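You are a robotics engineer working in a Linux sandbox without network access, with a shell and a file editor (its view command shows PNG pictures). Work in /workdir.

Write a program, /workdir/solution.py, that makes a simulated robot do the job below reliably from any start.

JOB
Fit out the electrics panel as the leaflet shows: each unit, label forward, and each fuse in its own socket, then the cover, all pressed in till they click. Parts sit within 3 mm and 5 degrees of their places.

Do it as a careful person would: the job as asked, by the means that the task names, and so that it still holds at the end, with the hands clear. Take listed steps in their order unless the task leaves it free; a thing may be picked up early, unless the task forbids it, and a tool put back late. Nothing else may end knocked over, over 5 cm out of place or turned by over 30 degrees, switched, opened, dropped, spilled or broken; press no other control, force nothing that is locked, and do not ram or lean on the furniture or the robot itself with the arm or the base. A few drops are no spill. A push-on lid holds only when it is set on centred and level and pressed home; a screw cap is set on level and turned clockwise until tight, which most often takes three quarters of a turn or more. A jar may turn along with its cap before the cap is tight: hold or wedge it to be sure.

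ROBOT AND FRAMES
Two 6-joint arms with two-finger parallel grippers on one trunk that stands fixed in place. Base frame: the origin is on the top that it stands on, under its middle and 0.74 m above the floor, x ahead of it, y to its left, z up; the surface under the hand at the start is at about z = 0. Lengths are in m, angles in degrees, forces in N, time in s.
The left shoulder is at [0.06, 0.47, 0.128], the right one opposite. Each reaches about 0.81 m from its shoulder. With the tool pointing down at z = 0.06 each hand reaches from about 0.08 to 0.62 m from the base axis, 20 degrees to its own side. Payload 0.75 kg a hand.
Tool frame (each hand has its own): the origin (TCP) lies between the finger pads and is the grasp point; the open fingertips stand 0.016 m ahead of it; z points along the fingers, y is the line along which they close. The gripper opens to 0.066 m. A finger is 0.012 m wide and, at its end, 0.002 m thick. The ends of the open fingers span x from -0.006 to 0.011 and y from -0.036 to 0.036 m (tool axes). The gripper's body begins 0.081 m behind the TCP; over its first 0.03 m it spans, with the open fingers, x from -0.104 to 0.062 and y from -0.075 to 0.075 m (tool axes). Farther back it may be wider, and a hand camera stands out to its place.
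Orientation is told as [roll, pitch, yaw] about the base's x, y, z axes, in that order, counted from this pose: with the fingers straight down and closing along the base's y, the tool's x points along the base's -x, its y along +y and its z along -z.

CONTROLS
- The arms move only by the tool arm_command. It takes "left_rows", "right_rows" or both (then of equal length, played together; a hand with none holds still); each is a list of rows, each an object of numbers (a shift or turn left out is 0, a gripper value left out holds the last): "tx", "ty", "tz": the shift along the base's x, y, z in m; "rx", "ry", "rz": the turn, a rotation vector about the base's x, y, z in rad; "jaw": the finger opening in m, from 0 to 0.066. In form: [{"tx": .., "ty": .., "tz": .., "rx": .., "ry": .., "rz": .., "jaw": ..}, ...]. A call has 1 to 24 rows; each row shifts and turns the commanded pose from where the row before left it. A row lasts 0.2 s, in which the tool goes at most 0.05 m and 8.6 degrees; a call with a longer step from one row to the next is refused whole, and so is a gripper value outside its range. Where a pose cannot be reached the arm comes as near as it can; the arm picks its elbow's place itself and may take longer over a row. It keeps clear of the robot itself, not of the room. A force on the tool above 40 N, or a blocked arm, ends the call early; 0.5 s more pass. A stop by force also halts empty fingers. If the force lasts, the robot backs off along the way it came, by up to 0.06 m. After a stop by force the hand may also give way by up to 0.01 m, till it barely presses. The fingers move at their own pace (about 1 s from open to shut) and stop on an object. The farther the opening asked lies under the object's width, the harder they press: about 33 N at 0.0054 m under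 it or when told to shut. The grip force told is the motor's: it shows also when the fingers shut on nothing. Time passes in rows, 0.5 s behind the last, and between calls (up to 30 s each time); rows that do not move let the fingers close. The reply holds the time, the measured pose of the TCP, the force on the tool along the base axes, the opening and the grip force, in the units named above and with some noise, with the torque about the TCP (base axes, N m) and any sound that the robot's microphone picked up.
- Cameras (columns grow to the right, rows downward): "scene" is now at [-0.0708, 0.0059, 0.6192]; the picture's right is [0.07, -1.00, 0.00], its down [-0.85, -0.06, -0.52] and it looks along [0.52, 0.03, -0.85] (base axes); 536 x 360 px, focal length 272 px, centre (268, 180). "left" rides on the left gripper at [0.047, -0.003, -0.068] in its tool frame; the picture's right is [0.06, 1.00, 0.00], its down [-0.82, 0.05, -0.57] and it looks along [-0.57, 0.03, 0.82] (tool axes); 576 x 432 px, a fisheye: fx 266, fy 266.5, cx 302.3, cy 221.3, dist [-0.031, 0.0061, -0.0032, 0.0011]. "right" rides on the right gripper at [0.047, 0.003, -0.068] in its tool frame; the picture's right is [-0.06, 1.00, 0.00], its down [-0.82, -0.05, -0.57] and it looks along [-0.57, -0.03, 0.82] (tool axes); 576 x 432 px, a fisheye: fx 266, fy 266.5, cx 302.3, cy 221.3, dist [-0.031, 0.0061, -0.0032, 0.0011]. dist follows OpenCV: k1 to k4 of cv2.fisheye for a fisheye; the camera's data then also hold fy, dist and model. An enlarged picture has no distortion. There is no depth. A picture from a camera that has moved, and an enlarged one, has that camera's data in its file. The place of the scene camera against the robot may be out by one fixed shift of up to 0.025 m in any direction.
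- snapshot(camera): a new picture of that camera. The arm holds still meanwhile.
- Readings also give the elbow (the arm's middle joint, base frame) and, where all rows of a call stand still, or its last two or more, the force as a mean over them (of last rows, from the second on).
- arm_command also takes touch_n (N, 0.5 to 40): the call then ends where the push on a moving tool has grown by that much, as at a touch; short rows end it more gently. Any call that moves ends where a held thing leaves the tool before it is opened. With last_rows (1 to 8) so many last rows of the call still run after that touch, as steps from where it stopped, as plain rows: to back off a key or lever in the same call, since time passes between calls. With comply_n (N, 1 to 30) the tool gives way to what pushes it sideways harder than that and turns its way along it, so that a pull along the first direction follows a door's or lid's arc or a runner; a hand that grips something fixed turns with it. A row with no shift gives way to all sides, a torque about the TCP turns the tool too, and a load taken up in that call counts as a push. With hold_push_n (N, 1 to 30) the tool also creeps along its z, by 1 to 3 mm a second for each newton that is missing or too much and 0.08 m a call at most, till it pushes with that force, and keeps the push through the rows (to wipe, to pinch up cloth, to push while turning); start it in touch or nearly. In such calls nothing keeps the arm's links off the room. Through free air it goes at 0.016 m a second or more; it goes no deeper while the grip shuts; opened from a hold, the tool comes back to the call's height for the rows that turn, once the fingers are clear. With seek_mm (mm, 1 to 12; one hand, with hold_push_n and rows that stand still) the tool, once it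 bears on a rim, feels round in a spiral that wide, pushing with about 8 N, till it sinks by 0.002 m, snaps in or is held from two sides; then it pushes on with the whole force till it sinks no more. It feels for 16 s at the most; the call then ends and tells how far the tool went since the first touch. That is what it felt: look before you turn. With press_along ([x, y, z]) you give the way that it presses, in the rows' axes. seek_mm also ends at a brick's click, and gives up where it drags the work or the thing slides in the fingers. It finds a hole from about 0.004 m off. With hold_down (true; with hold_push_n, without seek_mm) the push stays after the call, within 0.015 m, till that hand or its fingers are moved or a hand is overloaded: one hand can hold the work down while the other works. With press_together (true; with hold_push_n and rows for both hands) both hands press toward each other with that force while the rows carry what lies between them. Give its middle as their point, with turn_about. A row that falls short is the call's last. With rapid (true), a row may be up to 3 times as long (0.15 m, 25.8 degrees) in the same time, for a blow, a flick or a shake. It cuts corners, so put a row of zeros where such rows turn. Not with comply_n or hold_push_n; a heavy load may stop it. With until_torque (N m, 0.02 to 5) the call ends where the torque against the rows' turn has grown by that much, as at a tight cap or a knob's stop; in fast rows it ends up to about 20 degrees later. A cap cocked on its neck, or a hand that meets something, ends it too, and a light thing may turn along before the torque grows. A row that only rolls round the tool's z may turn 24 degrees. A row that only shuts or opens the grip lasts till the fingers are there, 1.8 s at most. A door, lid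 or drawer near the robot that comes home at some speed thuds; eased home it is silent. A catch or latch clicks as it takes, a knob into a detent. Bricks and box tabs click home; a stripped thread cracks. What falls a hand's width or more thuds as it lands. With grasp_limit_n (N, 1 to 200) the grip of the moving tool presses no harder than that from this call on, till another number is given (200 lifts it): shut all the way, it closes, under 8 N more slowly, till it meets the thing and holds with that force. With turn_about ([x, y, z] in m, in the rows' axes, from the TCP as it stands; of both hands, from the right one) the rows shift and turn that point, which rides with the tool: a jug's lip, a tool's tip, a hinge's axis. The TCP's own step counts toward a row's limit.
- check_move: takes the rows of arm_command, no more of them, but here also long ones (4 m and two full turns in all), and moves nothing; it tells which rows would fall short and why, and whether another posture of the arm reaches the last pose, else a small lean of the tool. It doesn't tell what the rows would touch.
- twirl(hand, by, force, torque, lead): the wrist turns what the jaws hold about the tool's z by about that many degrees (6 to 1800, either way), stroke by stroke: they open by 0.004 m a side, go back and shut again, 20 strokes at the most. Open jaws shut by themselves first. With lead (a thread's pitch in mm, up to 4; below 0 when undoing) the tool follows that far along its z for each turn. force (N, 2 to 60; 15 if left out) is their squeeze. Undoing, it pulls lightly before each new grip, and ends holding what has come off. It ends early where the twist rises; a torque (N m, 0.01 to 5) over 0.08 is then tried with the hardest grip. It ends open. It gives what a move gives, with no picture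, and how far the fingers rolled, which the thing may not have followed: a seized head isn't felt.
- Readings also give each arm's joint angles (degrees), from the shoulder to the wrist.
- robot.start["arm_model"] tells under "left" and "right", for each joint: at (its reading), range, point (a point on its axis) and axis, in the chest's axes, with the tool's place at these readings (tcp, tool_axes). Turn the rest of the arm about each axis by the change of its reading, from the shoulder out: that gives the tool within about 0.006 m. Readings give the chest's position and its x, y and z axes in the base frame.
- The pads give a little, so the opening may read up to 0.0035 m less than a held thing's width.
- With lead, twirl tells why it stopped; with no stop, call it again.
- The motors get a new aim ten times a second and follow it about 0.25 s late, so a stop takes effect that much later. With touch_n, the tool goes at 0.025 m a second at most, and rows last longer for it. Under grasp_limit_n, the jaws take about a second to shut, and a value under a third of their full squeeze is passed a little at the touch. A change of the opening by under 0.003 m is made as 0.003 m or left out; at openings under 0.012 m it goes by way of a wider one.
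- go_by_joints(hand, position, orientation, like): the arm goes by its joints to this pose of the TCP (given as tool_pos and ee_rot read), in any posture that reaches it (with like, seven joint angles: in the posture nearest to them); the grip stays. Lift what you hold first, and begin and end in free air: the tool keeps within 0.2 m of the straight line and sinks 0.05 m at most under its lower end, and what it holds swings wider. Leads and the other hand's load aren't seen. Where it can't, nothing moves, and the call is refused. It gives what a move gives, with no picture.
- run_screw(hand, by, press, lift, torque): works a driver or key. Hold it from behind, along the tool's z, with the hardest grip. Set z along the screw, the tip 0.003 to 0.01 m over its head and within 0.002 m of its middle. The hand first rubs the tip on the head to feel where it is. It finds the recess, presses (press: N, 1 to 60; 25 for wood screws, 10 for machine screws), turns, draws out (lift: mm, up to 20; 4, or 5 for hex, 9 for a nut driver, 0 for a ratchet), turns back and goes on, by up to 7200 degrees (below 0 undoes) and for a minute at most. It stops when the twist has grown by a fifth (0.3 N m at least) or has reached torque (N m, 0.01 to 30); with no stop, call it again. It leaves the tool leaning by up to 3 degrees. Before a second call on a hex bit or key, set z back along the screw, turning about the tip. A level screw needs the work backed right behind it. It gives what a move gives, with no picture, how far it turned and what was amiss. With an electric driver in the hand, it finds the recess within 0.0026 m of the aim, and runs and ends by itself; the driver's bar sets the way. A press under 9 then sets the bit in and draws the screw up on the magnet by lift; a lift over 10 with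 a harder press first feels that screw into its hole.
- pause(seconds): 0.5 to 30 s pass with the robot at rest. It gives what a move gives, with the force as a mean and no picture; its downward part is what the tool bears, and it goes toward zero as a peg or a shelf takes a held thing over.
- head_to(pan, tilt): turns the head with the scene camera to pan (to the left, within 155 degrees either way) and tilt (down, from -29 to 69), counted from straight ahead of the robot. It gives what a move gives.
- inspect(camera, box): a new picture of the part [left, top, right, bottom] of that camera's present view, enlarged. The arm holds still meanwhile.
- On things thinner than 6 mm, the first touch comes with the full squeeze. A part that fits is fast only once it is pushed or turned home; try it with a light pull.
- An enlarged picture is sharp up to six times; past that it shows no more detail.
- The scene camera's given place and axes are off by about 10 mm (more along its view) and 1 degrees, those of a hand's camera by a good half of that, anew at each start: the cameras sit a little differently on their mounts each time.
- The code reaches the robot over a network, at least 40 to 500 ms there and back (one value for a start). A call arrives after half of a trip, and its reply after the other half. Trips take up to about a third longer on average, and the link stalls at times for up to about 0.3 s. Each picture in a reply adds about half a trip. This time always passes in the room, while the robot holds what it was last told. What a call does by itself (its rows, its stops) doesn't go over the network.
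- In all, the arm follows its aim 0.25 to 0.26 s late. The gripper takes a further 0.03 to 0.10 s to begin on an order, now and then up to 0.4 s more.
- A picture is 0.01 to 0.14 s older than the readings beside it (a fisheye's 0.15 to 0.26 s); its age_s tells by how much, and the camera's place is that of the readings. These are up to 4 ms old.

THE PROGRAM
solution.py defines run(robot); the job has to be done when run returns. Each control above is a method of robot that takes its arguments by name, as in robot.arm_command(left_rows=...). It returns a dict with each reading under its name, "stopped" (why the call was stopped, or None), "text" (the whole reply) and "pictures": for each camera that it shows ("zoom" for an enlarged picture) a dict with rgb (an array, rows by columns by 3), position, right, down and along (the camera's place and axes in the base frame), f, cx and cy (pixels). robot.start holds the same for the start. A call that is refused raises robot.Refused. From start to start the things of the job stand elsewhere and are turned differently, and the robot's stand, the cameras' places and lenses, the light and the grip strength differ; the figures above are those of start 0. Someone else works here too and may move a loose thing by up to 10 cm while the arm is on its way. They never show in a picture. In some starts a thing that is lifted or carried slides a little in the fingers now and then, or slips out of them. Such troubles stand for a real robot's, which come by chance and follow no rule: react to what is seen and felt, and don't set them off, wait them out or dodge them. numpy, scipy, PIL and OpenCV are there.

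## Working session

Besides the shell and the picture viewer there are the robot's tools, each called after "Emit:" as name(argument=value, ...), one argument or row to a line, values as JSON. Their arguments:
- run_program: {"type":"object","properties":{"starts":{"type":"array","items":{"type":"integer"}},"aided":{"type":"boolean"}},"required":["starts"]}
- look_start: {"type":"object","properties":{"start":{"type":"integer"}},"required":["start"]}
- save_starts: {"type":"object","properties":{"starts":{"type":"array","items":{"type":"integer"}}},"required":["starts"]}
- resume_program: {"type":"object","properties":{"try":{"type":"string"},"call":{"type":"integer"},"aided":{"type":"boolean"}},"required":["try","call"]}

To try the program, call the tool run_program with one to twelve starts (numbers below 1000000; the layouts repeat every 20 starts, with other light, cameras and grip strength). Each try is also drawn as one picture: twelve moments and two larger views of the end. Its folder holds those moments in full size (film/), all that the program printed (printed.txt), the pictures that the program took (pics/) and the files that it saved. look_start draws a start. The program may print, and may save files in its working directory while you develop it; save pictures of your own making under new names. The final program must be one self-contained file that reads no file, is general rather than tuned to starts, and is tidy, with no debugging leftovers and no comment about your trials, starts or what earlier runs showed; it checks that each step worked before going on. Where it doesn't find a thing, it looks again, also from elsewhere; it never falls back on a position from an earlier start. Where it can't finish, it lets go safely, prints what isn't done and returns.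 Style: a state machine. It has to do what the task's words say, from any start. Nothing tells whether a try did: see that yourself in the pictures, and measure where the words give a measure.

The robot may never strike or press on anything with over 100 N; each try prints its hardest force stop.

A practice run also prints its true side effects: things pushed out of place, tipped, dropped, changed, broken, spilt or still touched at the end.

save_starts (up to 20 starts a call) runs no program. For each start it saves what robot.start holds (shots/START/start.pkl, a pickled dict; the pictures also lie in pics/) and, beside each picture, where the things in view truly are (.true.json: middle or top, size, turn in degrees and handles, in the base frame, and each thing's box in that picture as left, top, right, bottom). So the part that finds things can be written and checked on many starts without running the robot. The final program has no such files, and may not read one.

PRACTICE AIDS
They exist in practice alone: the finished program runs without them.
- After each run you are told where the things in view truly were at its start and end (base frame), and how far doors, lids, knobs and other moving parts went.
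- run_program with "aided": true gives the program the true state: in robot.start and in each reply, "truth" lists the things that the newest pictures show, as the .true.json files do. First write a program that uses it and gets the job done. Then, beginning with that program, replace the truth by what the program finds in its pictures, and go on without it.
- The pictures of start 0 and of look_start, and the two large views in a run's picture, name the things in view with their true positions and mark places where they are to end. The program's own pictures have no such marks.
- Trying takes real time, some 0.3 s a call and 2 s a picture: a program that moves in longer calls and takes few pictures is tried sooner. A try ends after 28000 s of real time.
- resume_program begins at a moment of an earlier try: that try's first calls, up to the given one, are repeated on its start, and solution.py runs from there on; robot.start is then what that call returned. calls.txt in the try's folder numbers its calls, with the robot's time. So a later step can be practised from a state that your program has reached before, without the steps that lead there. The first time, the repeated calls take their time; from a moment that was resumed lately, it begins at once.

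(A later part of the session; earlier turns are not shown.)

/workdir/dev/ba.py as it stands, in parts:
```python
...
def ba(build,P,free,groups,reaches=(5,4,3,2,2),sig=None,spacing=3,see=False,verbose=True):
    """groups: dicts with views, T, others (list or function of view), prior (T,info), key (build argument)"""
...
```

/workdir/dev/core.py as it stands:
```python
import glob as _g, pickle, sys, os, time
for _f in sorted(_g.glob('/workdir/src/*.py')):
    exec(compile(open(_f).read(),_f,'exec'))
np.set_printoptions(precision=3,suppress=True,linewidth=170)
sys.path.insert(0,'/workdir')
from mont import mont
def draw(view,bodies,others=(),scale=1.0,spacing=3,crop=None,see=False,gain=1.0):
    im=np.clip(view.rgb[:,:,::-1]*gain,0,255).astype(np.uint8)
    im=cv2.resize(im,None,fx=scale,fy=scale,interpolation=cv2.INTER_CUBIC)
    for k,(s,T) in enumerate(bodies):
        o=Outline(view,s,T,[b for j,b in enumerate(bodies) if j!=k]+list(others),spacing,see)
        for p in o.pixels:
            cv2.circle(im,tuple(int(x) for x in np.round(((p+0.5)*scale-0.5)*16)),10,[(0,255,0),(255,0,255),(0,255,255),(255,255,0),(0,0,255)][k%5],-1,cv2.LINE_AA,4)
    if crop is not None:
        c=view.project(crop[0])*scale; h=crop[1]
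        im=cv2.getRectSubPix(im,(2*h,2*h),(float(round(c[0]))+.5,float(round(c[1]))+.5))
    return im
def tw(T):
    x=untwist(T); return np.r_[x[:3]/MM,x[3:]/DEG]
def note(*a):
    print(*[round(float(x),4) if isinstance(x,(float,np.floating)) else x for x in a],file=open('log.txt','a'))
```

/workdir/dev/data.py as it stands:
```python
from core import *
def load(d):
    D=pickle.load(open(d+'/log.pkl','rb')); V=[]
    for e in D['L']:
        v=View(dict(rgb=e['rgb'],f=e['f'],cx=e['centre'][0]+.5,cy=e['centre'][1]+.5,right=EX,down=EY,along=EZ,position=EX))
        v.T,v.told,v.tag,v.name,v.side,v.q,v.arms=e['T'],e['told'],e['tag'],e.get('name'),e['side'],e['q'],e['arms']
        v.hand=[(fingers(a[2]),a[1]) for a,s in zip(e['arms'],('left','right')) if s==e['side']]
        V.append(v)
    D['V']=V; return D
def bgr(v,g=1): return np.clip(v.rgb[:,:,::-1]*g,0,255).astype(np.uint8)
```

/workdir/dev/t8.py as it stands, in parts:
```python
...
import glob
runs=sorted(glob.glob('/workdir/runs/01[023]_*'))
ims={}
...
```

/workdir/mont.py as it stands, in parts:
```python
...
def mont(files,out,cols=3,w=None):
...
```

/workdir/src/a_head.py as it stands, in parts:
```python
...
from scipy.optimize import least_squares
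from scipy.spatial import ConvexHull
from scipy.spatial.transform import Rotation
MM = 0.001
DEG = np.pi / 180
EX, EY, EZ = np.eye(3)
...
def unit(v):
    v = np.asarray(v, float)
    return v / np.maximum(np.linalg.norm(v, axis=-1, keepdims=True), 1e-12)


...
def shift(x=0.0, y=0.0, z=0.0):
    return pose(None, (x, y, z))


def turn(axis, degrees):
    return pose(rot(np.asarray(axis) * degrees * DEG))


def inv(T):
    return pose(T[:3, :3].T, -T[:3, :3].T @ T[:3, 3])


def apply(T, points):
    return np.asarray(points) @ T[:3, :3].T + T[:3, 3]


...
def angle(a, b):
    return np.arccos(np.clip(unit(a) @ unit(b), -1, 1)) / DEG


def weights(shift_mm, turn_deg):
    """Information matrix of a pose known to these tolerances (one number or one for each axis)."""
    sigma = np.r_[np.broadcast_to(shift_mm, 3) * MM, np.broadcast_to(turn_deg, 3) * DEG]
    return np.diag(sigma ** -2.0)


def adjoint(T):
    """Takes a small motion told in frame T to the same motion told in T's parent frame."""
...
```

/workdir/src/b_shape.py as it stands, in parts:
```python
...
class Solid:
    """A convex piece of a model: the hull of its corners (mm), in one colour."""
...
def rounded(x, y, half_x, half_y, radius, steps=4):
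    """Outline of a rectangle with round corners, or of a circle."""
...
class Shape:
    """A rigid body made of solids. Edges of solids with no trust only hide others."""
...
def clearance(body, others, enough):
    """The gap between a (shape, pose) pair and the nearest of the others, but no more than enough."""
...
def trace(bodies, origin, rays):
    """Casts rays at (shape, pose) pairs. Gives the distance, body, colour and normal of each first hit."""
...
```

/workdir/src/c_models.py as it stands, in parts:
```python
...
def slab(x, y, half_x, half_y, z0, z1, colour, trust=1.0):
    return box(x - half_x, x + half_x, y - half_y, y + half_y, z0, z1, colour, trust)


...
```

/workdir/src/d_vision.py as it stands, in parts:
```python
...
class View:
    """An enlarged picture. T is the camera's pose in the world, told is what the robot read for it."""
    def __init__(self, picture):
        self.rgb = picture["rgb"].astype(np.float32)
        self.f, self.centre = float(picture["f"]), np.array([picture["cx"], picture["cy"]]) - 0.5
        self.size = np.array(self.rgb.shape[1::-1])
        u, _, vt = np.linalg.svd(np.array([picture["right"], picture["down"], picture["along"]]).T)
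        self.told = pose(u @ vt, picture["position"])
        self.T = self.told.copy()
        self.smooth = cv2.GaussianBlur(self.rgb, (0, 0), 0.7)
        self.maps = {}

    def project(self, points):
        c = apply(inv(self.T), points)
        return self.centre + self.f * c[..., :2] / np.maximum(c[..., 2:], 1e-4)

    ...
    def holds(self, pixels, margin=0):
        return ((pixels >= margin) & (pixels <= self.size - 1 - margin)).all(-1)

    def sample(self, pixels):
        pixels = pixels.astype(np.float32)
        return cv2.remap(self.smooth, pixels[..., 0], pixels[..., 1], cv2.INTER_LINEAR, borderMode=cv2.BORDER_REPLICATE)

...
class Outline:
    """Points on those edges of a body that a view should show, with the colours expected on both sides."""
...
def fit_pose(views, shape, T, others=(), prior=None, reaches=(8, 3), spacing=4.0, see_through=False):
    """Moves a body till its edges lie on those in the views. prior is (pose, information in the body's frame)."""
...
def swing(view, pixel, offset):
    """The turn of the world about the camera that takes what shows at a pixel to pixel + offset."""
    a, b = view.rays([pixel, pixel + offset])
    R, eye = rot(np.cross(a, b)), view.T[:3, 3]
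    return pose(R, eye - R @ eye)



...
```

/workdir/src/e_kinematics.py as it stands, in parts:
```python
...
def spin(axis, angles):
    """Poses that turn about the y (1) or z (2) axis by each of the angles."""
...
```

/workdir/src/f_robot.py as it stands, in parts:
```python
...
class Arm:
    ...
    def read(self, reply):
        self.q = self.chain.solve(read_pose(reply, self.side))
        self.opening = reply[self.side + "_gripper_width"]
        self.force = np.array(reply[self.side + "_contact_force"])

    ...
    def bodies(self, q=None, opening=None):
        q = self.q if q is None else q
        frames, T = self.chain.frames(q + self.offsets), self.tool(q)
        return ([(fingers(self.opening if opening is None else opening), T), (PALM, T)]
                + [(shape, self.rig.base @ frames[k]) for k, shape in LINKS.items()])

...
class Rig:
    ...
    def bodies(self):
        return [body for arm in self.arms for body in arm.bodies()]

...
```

View /workdir/tmp/a.png

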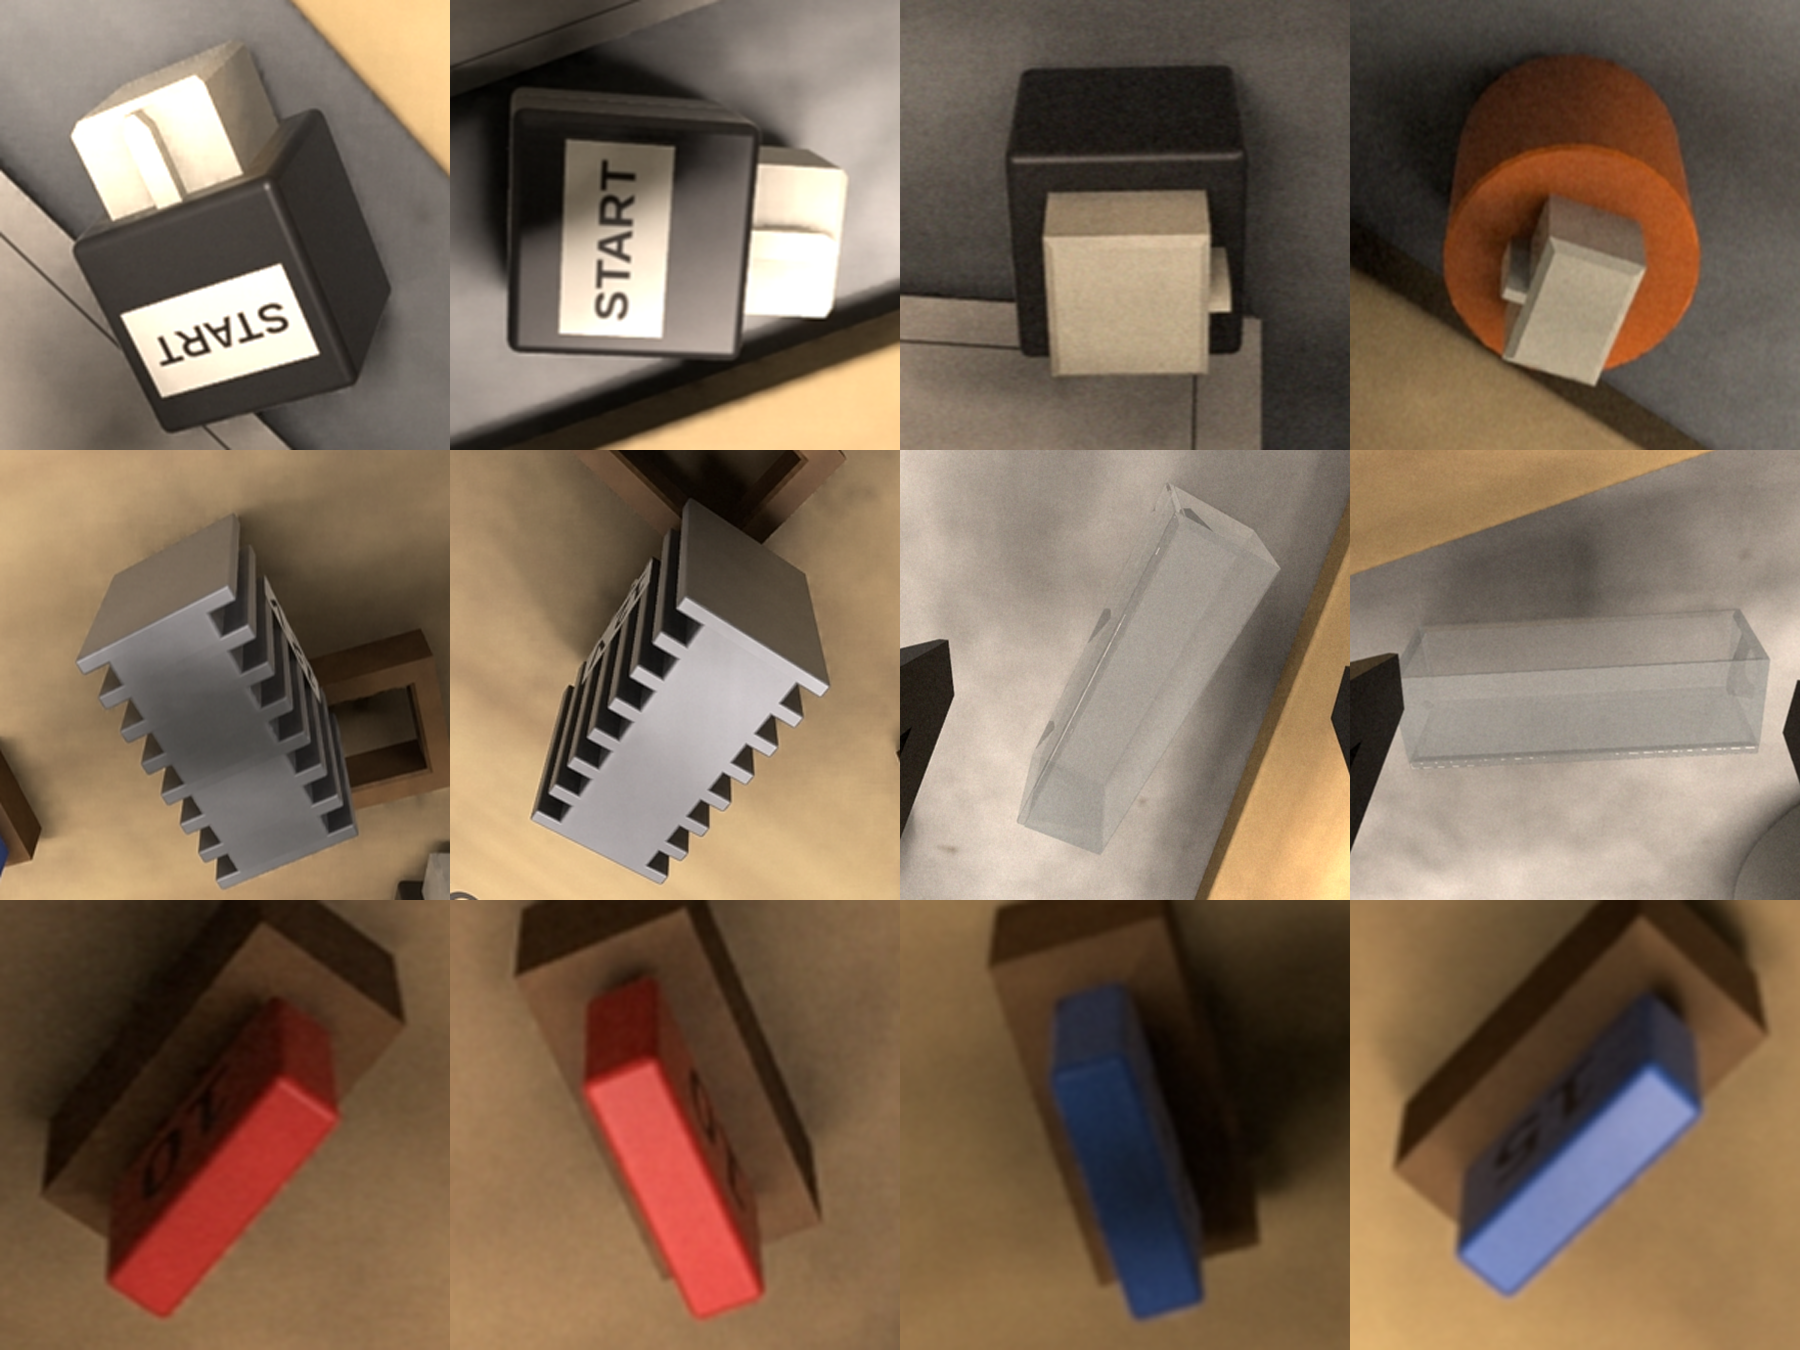

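```bash
cd /workdir && cat > src/c_parts.py <<'E'


ALLOY, CLEAR, STEEL, COBALT = (140, 140, 145), (140, 142, 144), (170, 170, 170), (65, 105, 190)


def bevelled(half_x, half_y, z0, z1, bevel, colour):
    return Solid([(i * (half_x - a), j * (half_y - b), z) for i in (1, -1) for j in (1, -1)
                  for a, b, c in bevel * (1 - np.eye(3)) for z in (z0 + c, z1 - c)], colour)


def plug(half_x, half_y):
    """A plug with its key rib in front."""
    corners = [(i * (half_x - d), j * (half_y - d), z) for i in (1, -1) for j in (1, -1) for d, z in ((1, 0), (0, 1), (0, 12.5))]
    return [Solid(corners, IVORY), box(-half_x - 2, -half_x + 1, -2, 2, 1.5, 12.5, IVORY)]


def label(depth, half_y, z0, z1):
    return box(-depth - 0.15, -depth + 0.5, -half_y, half_y, z0, z1, PAPER)


class Part:
    """A thing to be fitted. Its frame lies in the middle of its underside, with z up and the label toward -x.

    half_size and heights give the body that the fingers may take (mm); folds is the number of turns about z
    in which that body looks the same.
    """

    def __init__(self, name, colour, solids, seat, half_size, heights, folds=2, keyed=False, travel=12):
        self.name, self.colour, self.shape, self.keyed = name, colour, Shape(solids), keyed
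        self.seat, self.travel = shift(*np.array(seat) * MM), travel * MM
        self.half_size, self.heights = np.array(half_size) * MM, np.array(heights) * MM
        self.twins = [turn(EZ, 360 * k / folds) for k in range(folds)]
        self.middle = (self.shape.low + self.shape.high) / 2
        self.radius = np.linalg.norm(self.shape.corners - self.middle, axis=1).max()
        self.clear = colour == CLEAR


def make_parts():
    fins = [slab(0, y, 12, 1, 12, 52, ALLOY, 1 if abs(y) > 20 else 0.4) for y in range(-21, 22, 6)]
    can = Solid([(x, y, z) for r, z in ((14.3, 12), (15, 12.7), (15, 43.3), (14.3, 44)) for x, y in rounded(0, 0, r, r, r, 7)], ORANGE)
    parts = [
        Part("ignition unit", COBALT, [bevelled(12, 28, 12, 56, 1.0, COBALT), label(12, 22, 28, 44)] + plug(7, 15),
             (30, 62, 41), (12, 28), (12, 56), keyed=True),
        Part("voltage regulator", ALLOY, fins + [slab(0, 0, 7.5, 21, 12, 52, ALLOY), label(12, 10, 30, 40)] + plug(8, 11),
             (30, -14, 41), (12, 22), (12, 52), keyed=True),
        Part("starter relay", BLACK, [bevelled(14, 14, 12, 40, 0.8, BLACK), label(14, 11.2, 21.5, 34.5)] + plug(9, 9),
             (30, -74, 41), (14, 14), (12, 40), 4, keyed=True),
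        Part("flasher relay", ORANGE, [can] + plug(5.5, 8), (-26, 68, 41), (15, 15), (12, 44), 12, keyed=True)]
    for name, colour, y in (("red", RED, -10), ("blue", BLUE, -36), ("yellow", YELLOW, -62)):
        solids = [bevelled(9.5, 2.5, 6.5, 19.5, 0.4, colour), slab(0, 0, 7, 0.4, 0, 7, STEEL, 0.5)]
        parts.append(Part(name + " fuse", colour, solids, (-22, y, 45.5), (9.5, 2.5), (6.5, 19.5), travel=6.5))
    walls = [slab(x, 0, 1, 42.5, 0, 24, CLEAR, 0) for x in (-15.5, 15.5)] + [slab(0, y, 16.5, 1, 0, 24, CLEAR, 0) for y in (-41.5, 41.5)]
    cover = Part("fuse cover", CLEAR, [slab(0, 0, 16.5, 42.5, 0, 24, CLEAR)], (-22, -36, 45), (16.5, 42.5), (0, 24), travel=7)
    return parts + [cover]


PARTS = make_parts()
E
cat > src/d_vision2.py <<'E'


# ---------------------------------------------------------------- finding loose parts

PATCH, CELL, SPAN, SLACK, NORMALS = 250, 5, 16, 8, 12


def tones(rgb):
    """Colours as two logarithmic ratios and a logarithmic brightness."""
    r, g, b = np.moveaxis(np.log(np.asarray(rgb, np.float32) + 6), -1, 0)
    return np.stack([r - g, b - g, (r + g + b) / 3], -1)


def balance(view, others):
    """Sets how a view's tones differ from the models', judged by the board and the table that it shows."""
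    pixels = np.mgrid[0.03:1:0.047, 0.03:1:0.047].reshape(2, -1).T * view.size
    _, which, colour, normal = trace([TABLE, BOARD] + list(others), view.T[:3, 3], view.rays(pixels))
    ground = ((which == 0) | (which == 1)) & (normal[:, 2] > 0.9)
    if ground.sum() > 30:
        view.cast = np.median(tones(view.sample(pixels[None, ground])[0]) - tones(colour[ground]), 0)


def likeness(seen, colour):
    """How likely these tones are on a surface of that colour."""
    want = tones(colour)
    error = (seen - want).astype(np.float32)
    spread = 0.09 + 0.13 * np.hypot(*want[:2])
    along = error[..., :2] @ unit(want[:2]).astype(np.float32)
    hue = (error[..., :2] ** 2).sum(-1) - 0.6 * along ** 2 * (spread > 0.12)
    shade = (error[..., 2] + 0.15) / np.where(error[..., 2] > -0.15, 0.35, 0.45)
    return np.exp(-0.5 * (hue / spread ** 2 + shade ** 2))


def shares(part, seen):
    """The chances that these tones belong to the part's body and to its plug or label."""
    body, ivory = likeness(seen, part.colour), likeness(seen, IVORY)
    total = body + ivory + likeness(seen, WOOD) + likeness(seen, GREY) + 0.3 * likeness(seen, BROWN) + 0.03
    return body / total, ivory / total


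def facing(view, point, scale):
    """A square part of a view, redrawn as by a camera that looks straight at a point, at a scale in m a pixel."""
    eye = view.T[:3, 3]
    along = unit(point - eye)
    right = unit(np.cross(view.T[:3, 1], along))
    f, middle = np.linalg.norm(point - eye) / scale, PATCH / 2
    patch = View(dict(rgb=np.zeros((PATCH, PATCH, 3)), f=f, cx=middle, cy=middle, position=eye, right=right,
                      down=np.cross(along, right), along=along))
    pixels = view.project(eye + patch.rays(np.mgrid[:PATCH, :PATCH][::-1].transpose(1, 2, 0))).astype(np.float32)
    blurred = cv2.GaussianBlur(view.rgb, (0, 0), max(0.45 * view.f / f, 0.3))
    patch.rgb = cv2.remap(blurred, pixels[..., 0], pixels[..., 1], cv2.INTER_LINEAR, borderMode=cv2.BORDER_REPLICATE)
    patch.smooth, patch.cast = cv2.GaussianBlur(patch.rgb, (0, 0), 0.6), view.cast
    return patch


def normal_bins(normals):
    return np.round(np.arctan2(normals[..., 1], normals[..., 0]) / np.pi * NORMALS).astype(int) % NORMALS


def edge_maps(view, level, length):
    """For each of a fan of normals, how surely a straight edge shows at each pixel."""
    v, u = np.mgrid[-2 * length:2 * length + 1, -2 * length:2 * length + 1]
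    sizes = []
    for a in np.arange(NORMALS) * np.pi / NORMALS:
        across, along = u * np.cos(a) + v * np.sin(a), v * np.cos(a) - u * np.sin(a)
        kernel = across * np.exp(-0.5 * (across ** 2 + (along / length) ** 2))
        sizes.append((cv2.filter2D(view.rgb, -1, kernel / (kernel * across).sum()) ** 2).mean(2))
    sizes = np.array(sizes)
    around = np.array([cv2.dilate(sizes.max(0), np.ones((3, 3), np.uint8))])
    return sizes / (sizes + level ** 2) * (sizes / (around + 1e-6)) ** 2


def blank_known(maps, view, bodies):
    """Wipes the edges of known bodies from edge maps."""
    known = np.zeros(maps.shape, np.uint8)
    for k, body in enumerate(bodies):
        outline = Outline(view, *body, bodies[:k] + bodies[k + 1:], 2)
        u, v = np.round(outline.pixels).astype(int).T
        for spread in (-1, 0, 1):
            known[(normal_bins(outline.normal) + spread) % NORMALS, v, u] = 1
    return maps * (1 - np.array([cv2.dilate(m, np.ones((7, 7), np.uint8)) for m in known]))


@functools.cache
def templates(part, distance):
    """A part as seen from all round: its poses in the camera's frame, and the weight that each gives to each clue."""
    scale, side = part.radius / (SPAN - 1) / CELL, 2 * SPAN + 1
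    camera = View(dict(rgb=np.zeros((PATCH, PATCH, 3)), f=distance / scale, cx=PATCH / 2, cy=PATCH / 2,
                       position=np.zeros(3), right=EX, down=EY, along=EZ))
    grid = np.mgrid[-SPAN:SPAN + 1, -SPAN:SPAN + 1][::-1].reshape(2, -1).T
    rolls = np.arange(36) * 10 * DEG
    poses, rows, columns, values = [], [], [], []
    for k in range(360):
        tilt, heading = np.arccos(1 - (2 * k + 1) / 360), k * 2.39996 % (2 * np.pi)
        if heading > 2 * np.pi / min(len(part.twins), 4) and part.name != "starter relay":
            continue
        T = shift(z=distance) @ spin(1, tilt) @ spin(2, heading) @ shift(*-part.middle)
        outline = Outline(camera, part.shape, T, (), 6, part.clear)
        _, hit, colour, _ = trace([(part.shape, T)], np.zeros(3), camera.rays(camera.centre + grid * CELL))
        inside = (hit == 0).reshape(side, side).astype(np.uint8)
        rim = (cv2.dilate(inside, np.ones((5, 5), np.uint8)) > cv2.dilate(inside, np.ones((3, 3), np.uint8))).ravel()
        body = (hit == 0) & (colour == part.colour).all(1)
        pale = (hit == 0) & ~body
        even = grid.sum(1) % 2 == 0
        areas = [(body & even, NORMALS, 0.5), (rim & even, NORMALS, -0.5), (pale, NORMALS + 1, 0.3 * min(pale.sum() / 25, 1)),
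                 (rim & ~even, NORMALS + 1, -0.3)] * (not part.clear)
        spots = np.vstack([(outline.pixels - camera.centre) / CELL] + [grid[mask] for mask, _, _ in areas])
        weight = np.concatenate([outline.trust / outline.trust.sum()] + [np.full(m.sum(), w / max(m.sum(), 1)) for m, _, w in areas])
        plain = np.concatenate([np.zeros(0, int)] + [np.full(m.sum(), channel) for m, channel, _ in areas])
        for R in spin(2, rolls):
            u, v = np.clip(np.round(spots @ R[:2, :2].T).astype(int) + SPAN, 0, side - 1).T
            columns.append((np.r_[normal_bins(outline.normal @ R[:2, :2].T), plain] * side + v) * side + u)
            rows.append(np.full(len(u), len(poses)))
            values.append(weight)
            poses.append(R @ T)
    matrix = csr_matrix((np.concatenate(values).astype(np.float32), (np.concatenate(rows), np.concatenate(columns))),
                        (len(poses), (NORMALS + 2) * side * side))
    return np.array(poses), matrix


def alike(part, A, B, distance, degrees):
    """Whether two poses of a part differ by less than that, its look-alike turns apart."""
    return (np.linalg.norm(apply(A, part.middle) - apply(B, part.middle)) < distance
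            and max(np.trace((A @ twin)[:3, :3].T @ B[:3, :3]) for twin in part.twins) > 1 + 2 * np.cos(degrees * DEG))


def guess_poses(part, view, point, others, count):
    """The poses of a part near a point that match a view best, and the patch of the view round that point."""
    patch = facing(view, point, part.radius / (SPAN - 1) / CELL)
    maps = blank_known(edge_maps(patch, 0.8 if part.clear else 2.0, 4), patch, list(others))
    maps = [cv2.GaussianBlur(cv2.dilate(m, np.ones((CELL, CELL), np.uint8)), (0, 0), 1.5) for m in maps]
    maps = [m - cv2.blur(m, (41, 41)) for m in maps]
    maps += [cv2.blur(m, (CELL, CELL)) for m in shares(part, tones(patch.smooth) - patch.cast)]
    cells = PATCH // 2 + CELL * np.arange(-SPAN - SLACK, SPAN + SLACK + 1)
    maps = np.array(maps, np.float32)[:, cells[:, None], cells]
    shifts = 2 * SLACK + 1
    clues = np.lib.stride_tricks.sliding_window_view(maps, (shifts, shifts), (1, 2)).reshape(-1, shifts * shifts)
    distance = np.linalg.norm(point - view.T[:3, 3])
    near = 0.15 * 2.0 ** np.clip(np.round(np.log2(distance / 0.15) / 2), 0, 1) ** 2
    poses, matrix = templates(part, near)
    scores = matrix @ clues
    guesses = []
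    for k in np.argsort(-scores.max(1))[:30 * count]:
        offset = (np.array(divmod(scores[k].argmax(), shifts))[::-1] - SLACK) * CELL
        T = swing(patch, patch.centre, offset) @ patch.T @ shift(z=distance - near) @ poses[k]
        if not any(alike(part, T, other, 0.3 * part.radius, 17) for other in guesses):
            guesses.append(T)
            if len(guesses) == count:
                break
    return guesses, patch


@functools.cache
def ground_heights():
    """The height of the station on a grid of 2 mm."""
    points = np.mgrid[-75:76, -155:156, :1].reshape(3, -1).T * 0.002
    eye = np.array([0, 0, 30.0])
    rays = unit(points - eye)
    return (eye[2] + trace(FIXTURES, eye, rays)[0] * rays[:, 2]).reshape(151, 311)


def altitude(part, T):
    """How far a part hangs over what lies under it."""
    dots = apply(T, part.shape.dots)
    i, j = np.clip(np.round(dots[:, :2] / 0.002).astype(int) + (75, 155), 0, (150, 310)).T
    return np.percentile(dots[:, 2] - ground_heights()[i, j], 1)


def set_down(part, T, eye):
    """Slides a part along the line of sight till it rests."""
    ray = unit(apply(T, part.middle) - eye)
    for _ in range(3):
        T = shift(*0.8 * ray * altitude(part, T) / -ray[2]) @ T
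    return T


def colour_match(part, T, view, others):
    """How well the colours in and round a part's outline agree with it, from 0 to 1."""
    eye, middle = view.T[:3, 3], apply(T, part.middle)
    reach = 1.15 * part.radius * view.f / np.linalg.norm(middle - eye)
    pixels = view.project(middle) + np.mgrid[-1:1:40j, -1:1:40j].reshape(2, -1).T * reach
    _, which, colour, _ = trace([(part.shape, T)] + list(others), eye, view.rays(pixels))
    body, pale = shares(part, tones(view.sample(pixels[None])[0]) - view.cast)
    inside, shown = which == 0, view.holds(pixels)
    rim = cv2.dilate(inside.reshape(40, 40).astype(np.uint8), np.ones((5, 5), np.uint8)).ravel() > inside
    own = inside & (colour == part.colour).all(1)

    def mean(values, where):
        return values[where & shown].sum() / ((where & shown).sum() + 5)

    return 0.6 * (mean(body, own) - mean(body, rim)) + 0.4 * (mean(pale, inside & ~own) - mean(pale, rim))


def search_part(part, view, point, others, count=14, resting=True):
    """Fits of a part near a point in a view, the best first."""
    guesses, patch = guess_poses(part, view, point, others, count)
    eye, fits = view.T[:3, 3], []
    for T in guesses:
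        for reaches in ((8, 5), (4, 2)):
            T = set_down(part, T, eye) if resting else T
            along = unit(apply(inv(T), eye) - part.middle)
            info = weights(20, 12)
            info[:3, :3] += np.outer(along, along) / 0.002 ** 2 * resting
            A = adjoint(shift(*-part.middle))
            fit = fit_pose([patch], part.shape, T, others, (T, A.T @ info @ A), reaches, 4.0, part.clear)
            T = fit.T
        fit.merit = fit.score + (0 if part.clear else colour_match(part, T, patch, others))
        fits.append(fit)
    return sorted(fits, key=lambda fit: -fit.merit)
E
sed -i 's/^from scipy.spatial import ConvexHull/from scipy.sparse import csr_matrix\nfrom scipy.spatial import ConvexHull/' src/a_head.py
sed -i 's/^        self.maps = {}/        self.maps, self.cast = {}, np.zeros(3)/' src/d_vision.py
cat > dev/t10.py <<'E'
from data import *
import glob,sys
from multiprocessing import Pool
runs=[r for r in sorted(glob.glob('/workdir/runs/01[023]_*')) if os.path.exists(r+'/log.pkl')]
which=sys.argv[1]; tag=sys.argv[2]
part=[p for p in PARTS if which in p.name][0]
def one(r):
    D=load(r); out=[]; rng=np.random.default_rng(1)
    for v in D['V']:
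        if v.tag==tag and v.name==part.name:
            tr=D['truth'][v.name]; p=apply(D['W'],tr['centre'])
            balance(v,FIXTURES[2:]+v.hand)
            t=time.time(); fits=search_part(part,v,p+np.r_[rng.normal(0,0.006,2),0],FIXTURES+v.hand); t=time.time()-t
            f=fits[0]; e=(apply(f.T,part.middle)-p)/MM; tilt=angle(f.T[:3,2],EZ)
            sec=[g.merit for g in fits if not alike(part,g.T,f.T,0.006,15)]
            bad=np.linalg.norm(e)>5 or abs(tilt-tr['tilt'])>7
            print(r[-3:],'BAD' if bad else '   ',e.round(1),'tilt %.0f/%.0f'%(tilt,tr['tilt']),'score %.2f merit %.2f second %.2f t %.1f'%(f.score,f.merit,max(sec,default=0),t),v.cast)
            pt=facing(v,p,part.radius/100)
            im=draw(pt,[(part.shape,f.T)],FIXTURES+v.hand,see=part.clear,gain=1.3,spacing=6); cv2.putText(im,r[-3:]+(' BAD' if bad else ''),(3,14),0,.5,(0,255,255))
            out.append((r,f.T,im,bad))
    return out
cv2.setNumThreads(1)
with Pool(2) as P: R=sum(P.map(one,runs),[])
print('bad',sum(x[3] for x in R),len(R))
mont([x[2] for x in R],'/workdir/tmp/a.png',7)
pickle.dump([(x[0],x[1],x[3]) for x in R],open(f'/workdir/tmp/pose_{which}_{tag}.pkl','wb'))
E
cd dev && export OMP_NUM_THREADS=1 OPENBLAS_NUM_THREADS=1 && time python t10.py ignition szoom
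```

```text
rt0     [ 0.9 -0.6  0.2] tilt 89/90 score 0.67 merit 1.40 second 1.08 t 1.6 [ 0.011  0.    -0.272]
rt4     [ 1.6 -0.7 -0.6] tilt 1/2 score 0.65 merit 1.12 second 1.04 t 0.7 [-0.008  0.019 -0.248]
101     [0.6 0.4 0.7] tilt 91/90 score 0.67 merit 1.40 second 1.05 t 0.8 [ 0.029 -0.036 -0.344]
106 BAD [-6.9  2.2  8.1] tilt 91/90 score 0.63 merit 1.30 second 1.00 t 0.8 [ 0.073 -0.099 -0.274]
107     [0.1 0.2 1.4] tilt 89/90 score 0.73 merit 1.40 second 1.14 t 0.8 [ 0.059 -0.082 -0.296]
108     [-0.3 -0.1  0.6] tilt 91/90 score 0.65 merit 1.38 second 1.14 t 0.7 [ 0.028 -0.027 -0.368]
112 BAD [-6.5  7.4 15.5] tilt 88/90 score 0.51 merit 1.21 second 1.18 t 0.7 [ 0.055 -0.114  0.008]
100     [ 1.  -0.7 -0.3] tilt 89/90 score 0.62 merit 1.34 second 0.99 t 0.8 [ 0.023 -0.094 -0.364]
113     [ 1.6 -0.4 -0.6] tilt 91/90 score 0.66 merit 1.33 second 0.99 t 0.8 [ 0.031 -0.079  0.045]
117     [ 1.8 -0.3 -2.2] tilt 106/105 score 0.58 merit 1.28 second 1.13 t 0.7 [ 0.084 -0.083 -0.208]
118     [-0.2 -0.6  0.1] tilt 91/90 score 0.64 merit 1.35 second 1.05 t 0.7 [ 0.015 -0.104 -0.183]
119     [-1.2  0.3  1.9] tilt 90/90 score 0.69 merit 1.42 second 1.14 t 0.7 [-0.006 -0.033 -0.221]
102     [ 0.7 -0.5  0. ] tilt 89/90 score 0.63 merit 1.37 second 1.06 t 1.6 [-0.024  0.019 -0.03 ]
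103     [-0.2 -0.1  0.5] tilt 89/90 score 0.76 merit 1.47 second 1.06 t 0.8 [ 0.051 -0.097 -0.14 ]
105     [-1.1  0.8  2.4] tilt 89/90 score 0.63 merit 1.39 second 1.13 t 0.8 [-0.006  0.001 -0.099]
109     [-0.4 -0.2  1.5] tilt 91/90 score 0.67 merit 1.36 second 1.11 t 0.9 [ 0.008 -0.021 -0.068]
110     [ 1.3  1.1 -0.9] tilt 111/104 score 0.58 merit 1.23 second 1.13 t 0.8 [-0.133  0.071 -0.086]
111     [-0.7 -0.3  1.9] tilt 91/90 score 0.64 merit 1.34 second 1.01 t 0.8 [ 0.076 -0.089 -0.209]
114     [-0.2 -0.8  0.5] tilt 91/90 score 0.77 merit 1.50 second 1.08 t 0.8 [-0.006 -0.048  0.097]
115     [0.1 1.7 3. ] tilt 100/94 score 0.55 merit 1.18 second 1.07 t 0.8 [ 0.048 -0.056 -0.014]
116     [ 1.2 -0.2  0. ] tilt 91/90 score 0.66 merit 1.31 second 1.03 t 0.8 [ 0.033 -0.073 -0.213]
bad 2 21
real	0m12.230s
user	0m19.295s
sys	0m2.158s
```

```bash
cd /workdir && python - <<'E'
import re
s=open('src/d_vision2.py').read()
a=s.index('@functools.cache\ndef ground_heights'); b=s.index('def colour_match')
s=s[:a]+'''def set_down(part, T, eye):
    """Slides a part along the line of sight to the farthest place where it can lie."""
    ray = unit(apply(T, part.middle) - eye)
    T = shift(*ray * apply(T, part.shape.corners)[:, 2].min() / -ray[2]) @ T
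    for _ in range(20):
        sunk = -clearance((part.shape, T), FIXTURES[1:], 0)
        if sunk < 0.0015:
            break
        T = shift(*-ray * sunk) @ T
    return T


'''+s[b:]
s=s.replace("T = set_down(part, T, eye) if resting else T","T = set_down(part, T, eye) if resting and reaches[0] < 8 else T")
s=s.replace("/ 0.002 ** 2 * resting","/ (0.01 if reaches[0] == 8 else 0.002) ** 2 * resting")
open('src/d_vision2.py','w').write(s)
E
cd dev && export OMP_NUM_THREADS=1 OPENBLAS_NUM_THREADS=1 && for p in ignition volt start flash; do echo $p; python t10.py $p szoom | grep -i bad; cp ../tmp/a.png ../tmp/s_$p.png;  python t10.py $p hzoom | grep -i bad; cp ../tmp/a.png ../tmp/z_$p.png; done
```

```text
ignition
110 BAD [ 1.   1.3 -0. ] tilt 111/104 score 0.58 merit 1.23 second 1.13 t 0.8 [-0.133  0.071 -0.086]
112 BAD [-6.3  7.1 14.9] tilt 88/90 score 0.52 merit 1.21 second 1.17 t 0.7 [ 0.055 -0.114  0.008]
bad 2 21
101 BAD [-2.9 -1.7  4.4] tilt 87/90 score 0.37 merit 1.04 second 0.88 t 0.8 [-0.026  0.028 -0.514]
113 BAD [ 2.4 -3.7  4.2] tilt 94/90 score 0.50 merit 1.20 second 1.05 t 0.8 [ 0.015 -0.001 -0.445]
118 BAD [-4.1 -1.5  3.1] tilt 88/90 score 0.48 merit 1.16 second 1.07 t 0.8 [ 0.009 -0.141 -0.314]
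119 BAD [ 2.5 -2.7  3.8] tilt 96/90 score 0.48 merit 1.13 second 0.87 t 0.7 [ 0.003 -0.012 -0.518]
111 BAD [2.5 4.4 2.1] tilt 92/90 score 0.65 merit 1.39 second 0.92 t 0.8 [ 0.025 -0.008 -0.543]
114 BAD [ 3.  -2.6  5. ] tilt 95/90 score 0.50 merit 1.11 second 0.93 t 0.8 [ 0.002 -0.059 -0.398]
bad 6 42
volt
115 BAD [ 0.8 -0.7  0.5] tilt 72/90 score 0.49 merit 0.83 second 0.76 t 1.0 [-0.002 -0.005 -0.034]
bad 1 21
105 BAD [-0.2  0.8  5.1] tilt 4/3 score 0.46 merit 0.56 second 0.47 t 1.0 [-0.027  0.054 -0.26 ]
bad 1 42
start
bad 0 21
111 BAD [1.4 6.6 1.9] tilt 90/90 score 0.63 merit 1.11 second 0.71 t 0.9 [ 0.067 -0.09  -0.49 ]
101 BAD [ 2.   5.2 -1.1] tilt 89/90 score 0.69 merit 1.10 second 0.79 t 0.9 [-0.025 -0.023 -0.527]
112 BAD [28.5 13.8 -7.2] tilt 91/90 score 0.25 merit 0.37 second 0.27 t 0.9 [ 0.042 -0.077 -0.136]
112 BAD [ 7.6 10.   3.4] tilt 48/90 score 0.22 merit 0.35 second 0.32 t 0.8 [ 0.037 -0.078 -0.153]
bad 4 42
flash
105 BAD [ 3.9 -1.2 -3.3] tilt 88/90 score 0.52 merit 1.16 second 0.97 t 0.6 [ 0.029 -0.048 -0.148]
bad 1 21
100 BAD [-13.9  -3.    0.8] tilt 62/90 score 0.20 merit 0.39 second 0.34 t 0.7 [-0.009 -0.016 -0.574]
100 BAD [-18.  -11.4   5.2] tilt 99/90 score 0.12 merit 0.38 second 0.37 t 0.7 [-0.012 -0.015 -0.58 ]
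113 BAD [-3.6  3.2 -3.9] tilt 90/90 score 0.60 merit 1.23 second 1.10 t 0.6 [ 0.065 -0.074 -0.394]
bad 3 42
```

```bash
cd /workdir && cat > dev/t11.py <<'E'
from data import *
from ba import ba
import glob,sys
which=sys.argv[1]; part=[p for p in PARTS if which in p.name][0]
R=pickle.load(open(f'/workdir/tmp/pose_{which}_hzoom.pkl','rb')); groups=[]; last=None
for r,T,bad in R:
    if r!=last: D=load(r); vs=[v for v in D['V'] if v.tag=='hzoom' and v.name==part.name]; last=r
    v=vs.pop(0)
    fits=[fit_pose([v],part.shape,T@w,FIXTURES+v.hand,None,(12,7,4,2),3,part.clear) for w in part.twins]
    f=max(fits,key=lambda f:f.score)
    if f.score>0.45: groups.append(dict(views=[v],T=f.T,others=FIXTURES+v.hand))
print(len(groups))
def plug2(P):
    c=[(i*(P['px']-d),j*(P['py']-d),z) for i in(1,-1) for j in(1,-1) for d,z in((P['ch'],P['p0']),(0,P['p0']+P['ch']),(0,P['z0']+.5))]
    return [Solid(c,IVORY),box(-P['px']-P['kx'],-P['px']+1,-P['ky'],P['ky'],P['k0'],P['z0']+.5,IVORY)]
base=dict(ch=1,p0=0,z0=12,kx=2,ky=2,k0=1.5)
if which=='ignition':
    P=dict(base,px=7,py=15,hx=12,hy=28,z1=56,b=1.0); B=lambda P:Shape([bevelled(P['hx'],P['hy'],P['z0'],P['z1'],P['b'],COBALT)]+plug2(P)); free='px py ch p0 z0 hx b'.split()
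if which=='start':
    P=dict(base,px=9,py=9,hx=14,hy=14,z1=40,b=.8,ly=11.2,l0=21.5,l1=34.5); B=lambda P:Shape([bevelled(P['hx'],P['hy'],P['z0'],P['z1'],P['b'],BLACK),label(P['hx'],P['ly'],P['l0'],P['l1'])]+plug2(P)); free='px py ch p0 z0 hx b kx ky k0 ly l0 l1'.split()
if which=='flash':
    P=dict(base,px=5.5,py=8,r=15,z1=44,b=.7); B=lambda P:Shape([Solid([(x,y,z) for r,z in((P['r']-P['b'],P['z0']),(P['r'],P['z0']+P['b']),(P['r'],P['z1']-P['b']),(P['r']-P['b'],P['z1'])) for x,y in rounded(0,0,15,15,15,7)*r/15],ORANGE)]+plug2(P)); free='px py ch p0 z0 b kx ky k0'.split()
if which=='volt':
    P=dict(base,px=8,py=11,hx=12,cx=7.5,t=1,z1=52,p=6); B=lambda P:Shape([slab(0,(k-3.5)*P['p'],P['hx'],P['t'],P['z0'],P['z1'],ALLOY) for k in range(8)]+[slab(0,0,P['cx'],21,P['z0'],P['z1'],ALLOY)]+plug2(P)); free='px py ch p0 z0 hx cx t'.split()
P=ba(B,P,free,groups,(4,3,2,2),verbose=True)
S=B(P)
mont([draw(g['views'][0],[(S,g['T'])],g['others'],1.5,8,crop=(apply(g['T'],part.middle),int(part.radius*6000)),gain=1.4) for g in groups[::3][:12]],'/workdir/tmp/b_%s.png'%which,4,450)
E
cd dev && export OMP_NUM_THREADS=1 OPENBLAS_NUM_THREADS=1 && (for p in ignition volt; do python t11.py $p | tail -2; done > ../tmp/o1 & for p in start flash; do python t11.py $p| tail -2; done > ../tmp/o2; wait; cat ../tmp/o1 ../tmp/o2)
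```

```text
reach 2 score 0.531 max step 0.0
px=7.22 py=15.17 ch=1.00 p0=-0.18 z0=12.13 hx=12.01 b=0.98
reach 2 score 0.76 max step 0.0
px=8.22 py=11.16 ch=0.99 p0=-0.49 z0=11.78 hx=11.97 cx=7.89 t=1.10
reach 2 score 0.594 max step 0.28
px=9.12 py=9.12 ch=0.98 p0=-0.23 z0=11.94 hx=13.94 b=0.91 kx=2.42 ky=0.29(±0.3) k0=0.70 ly=11.20(±3.0) l0=21.50(±3.0) l1=34.50(±3.0)
reach 2 score 0.567 max step 0.08
px=5.53 py=8.07 ch=0.99 p0=0.94 z0=13.28 b=0.01 kx=2.23 ky=1.50 k0=2.02
```

```bash
cd /workdir && python -c "
import cv2,numpy as np
ims=[cv2.imread('tmp/b_%s.png'%p) for p in ('ignition','volt','start','flash')]
cv2.imwrite('tmp/a.png',np.vstack([i[:450] for i in ims]))"
```

```text
(no output)
```

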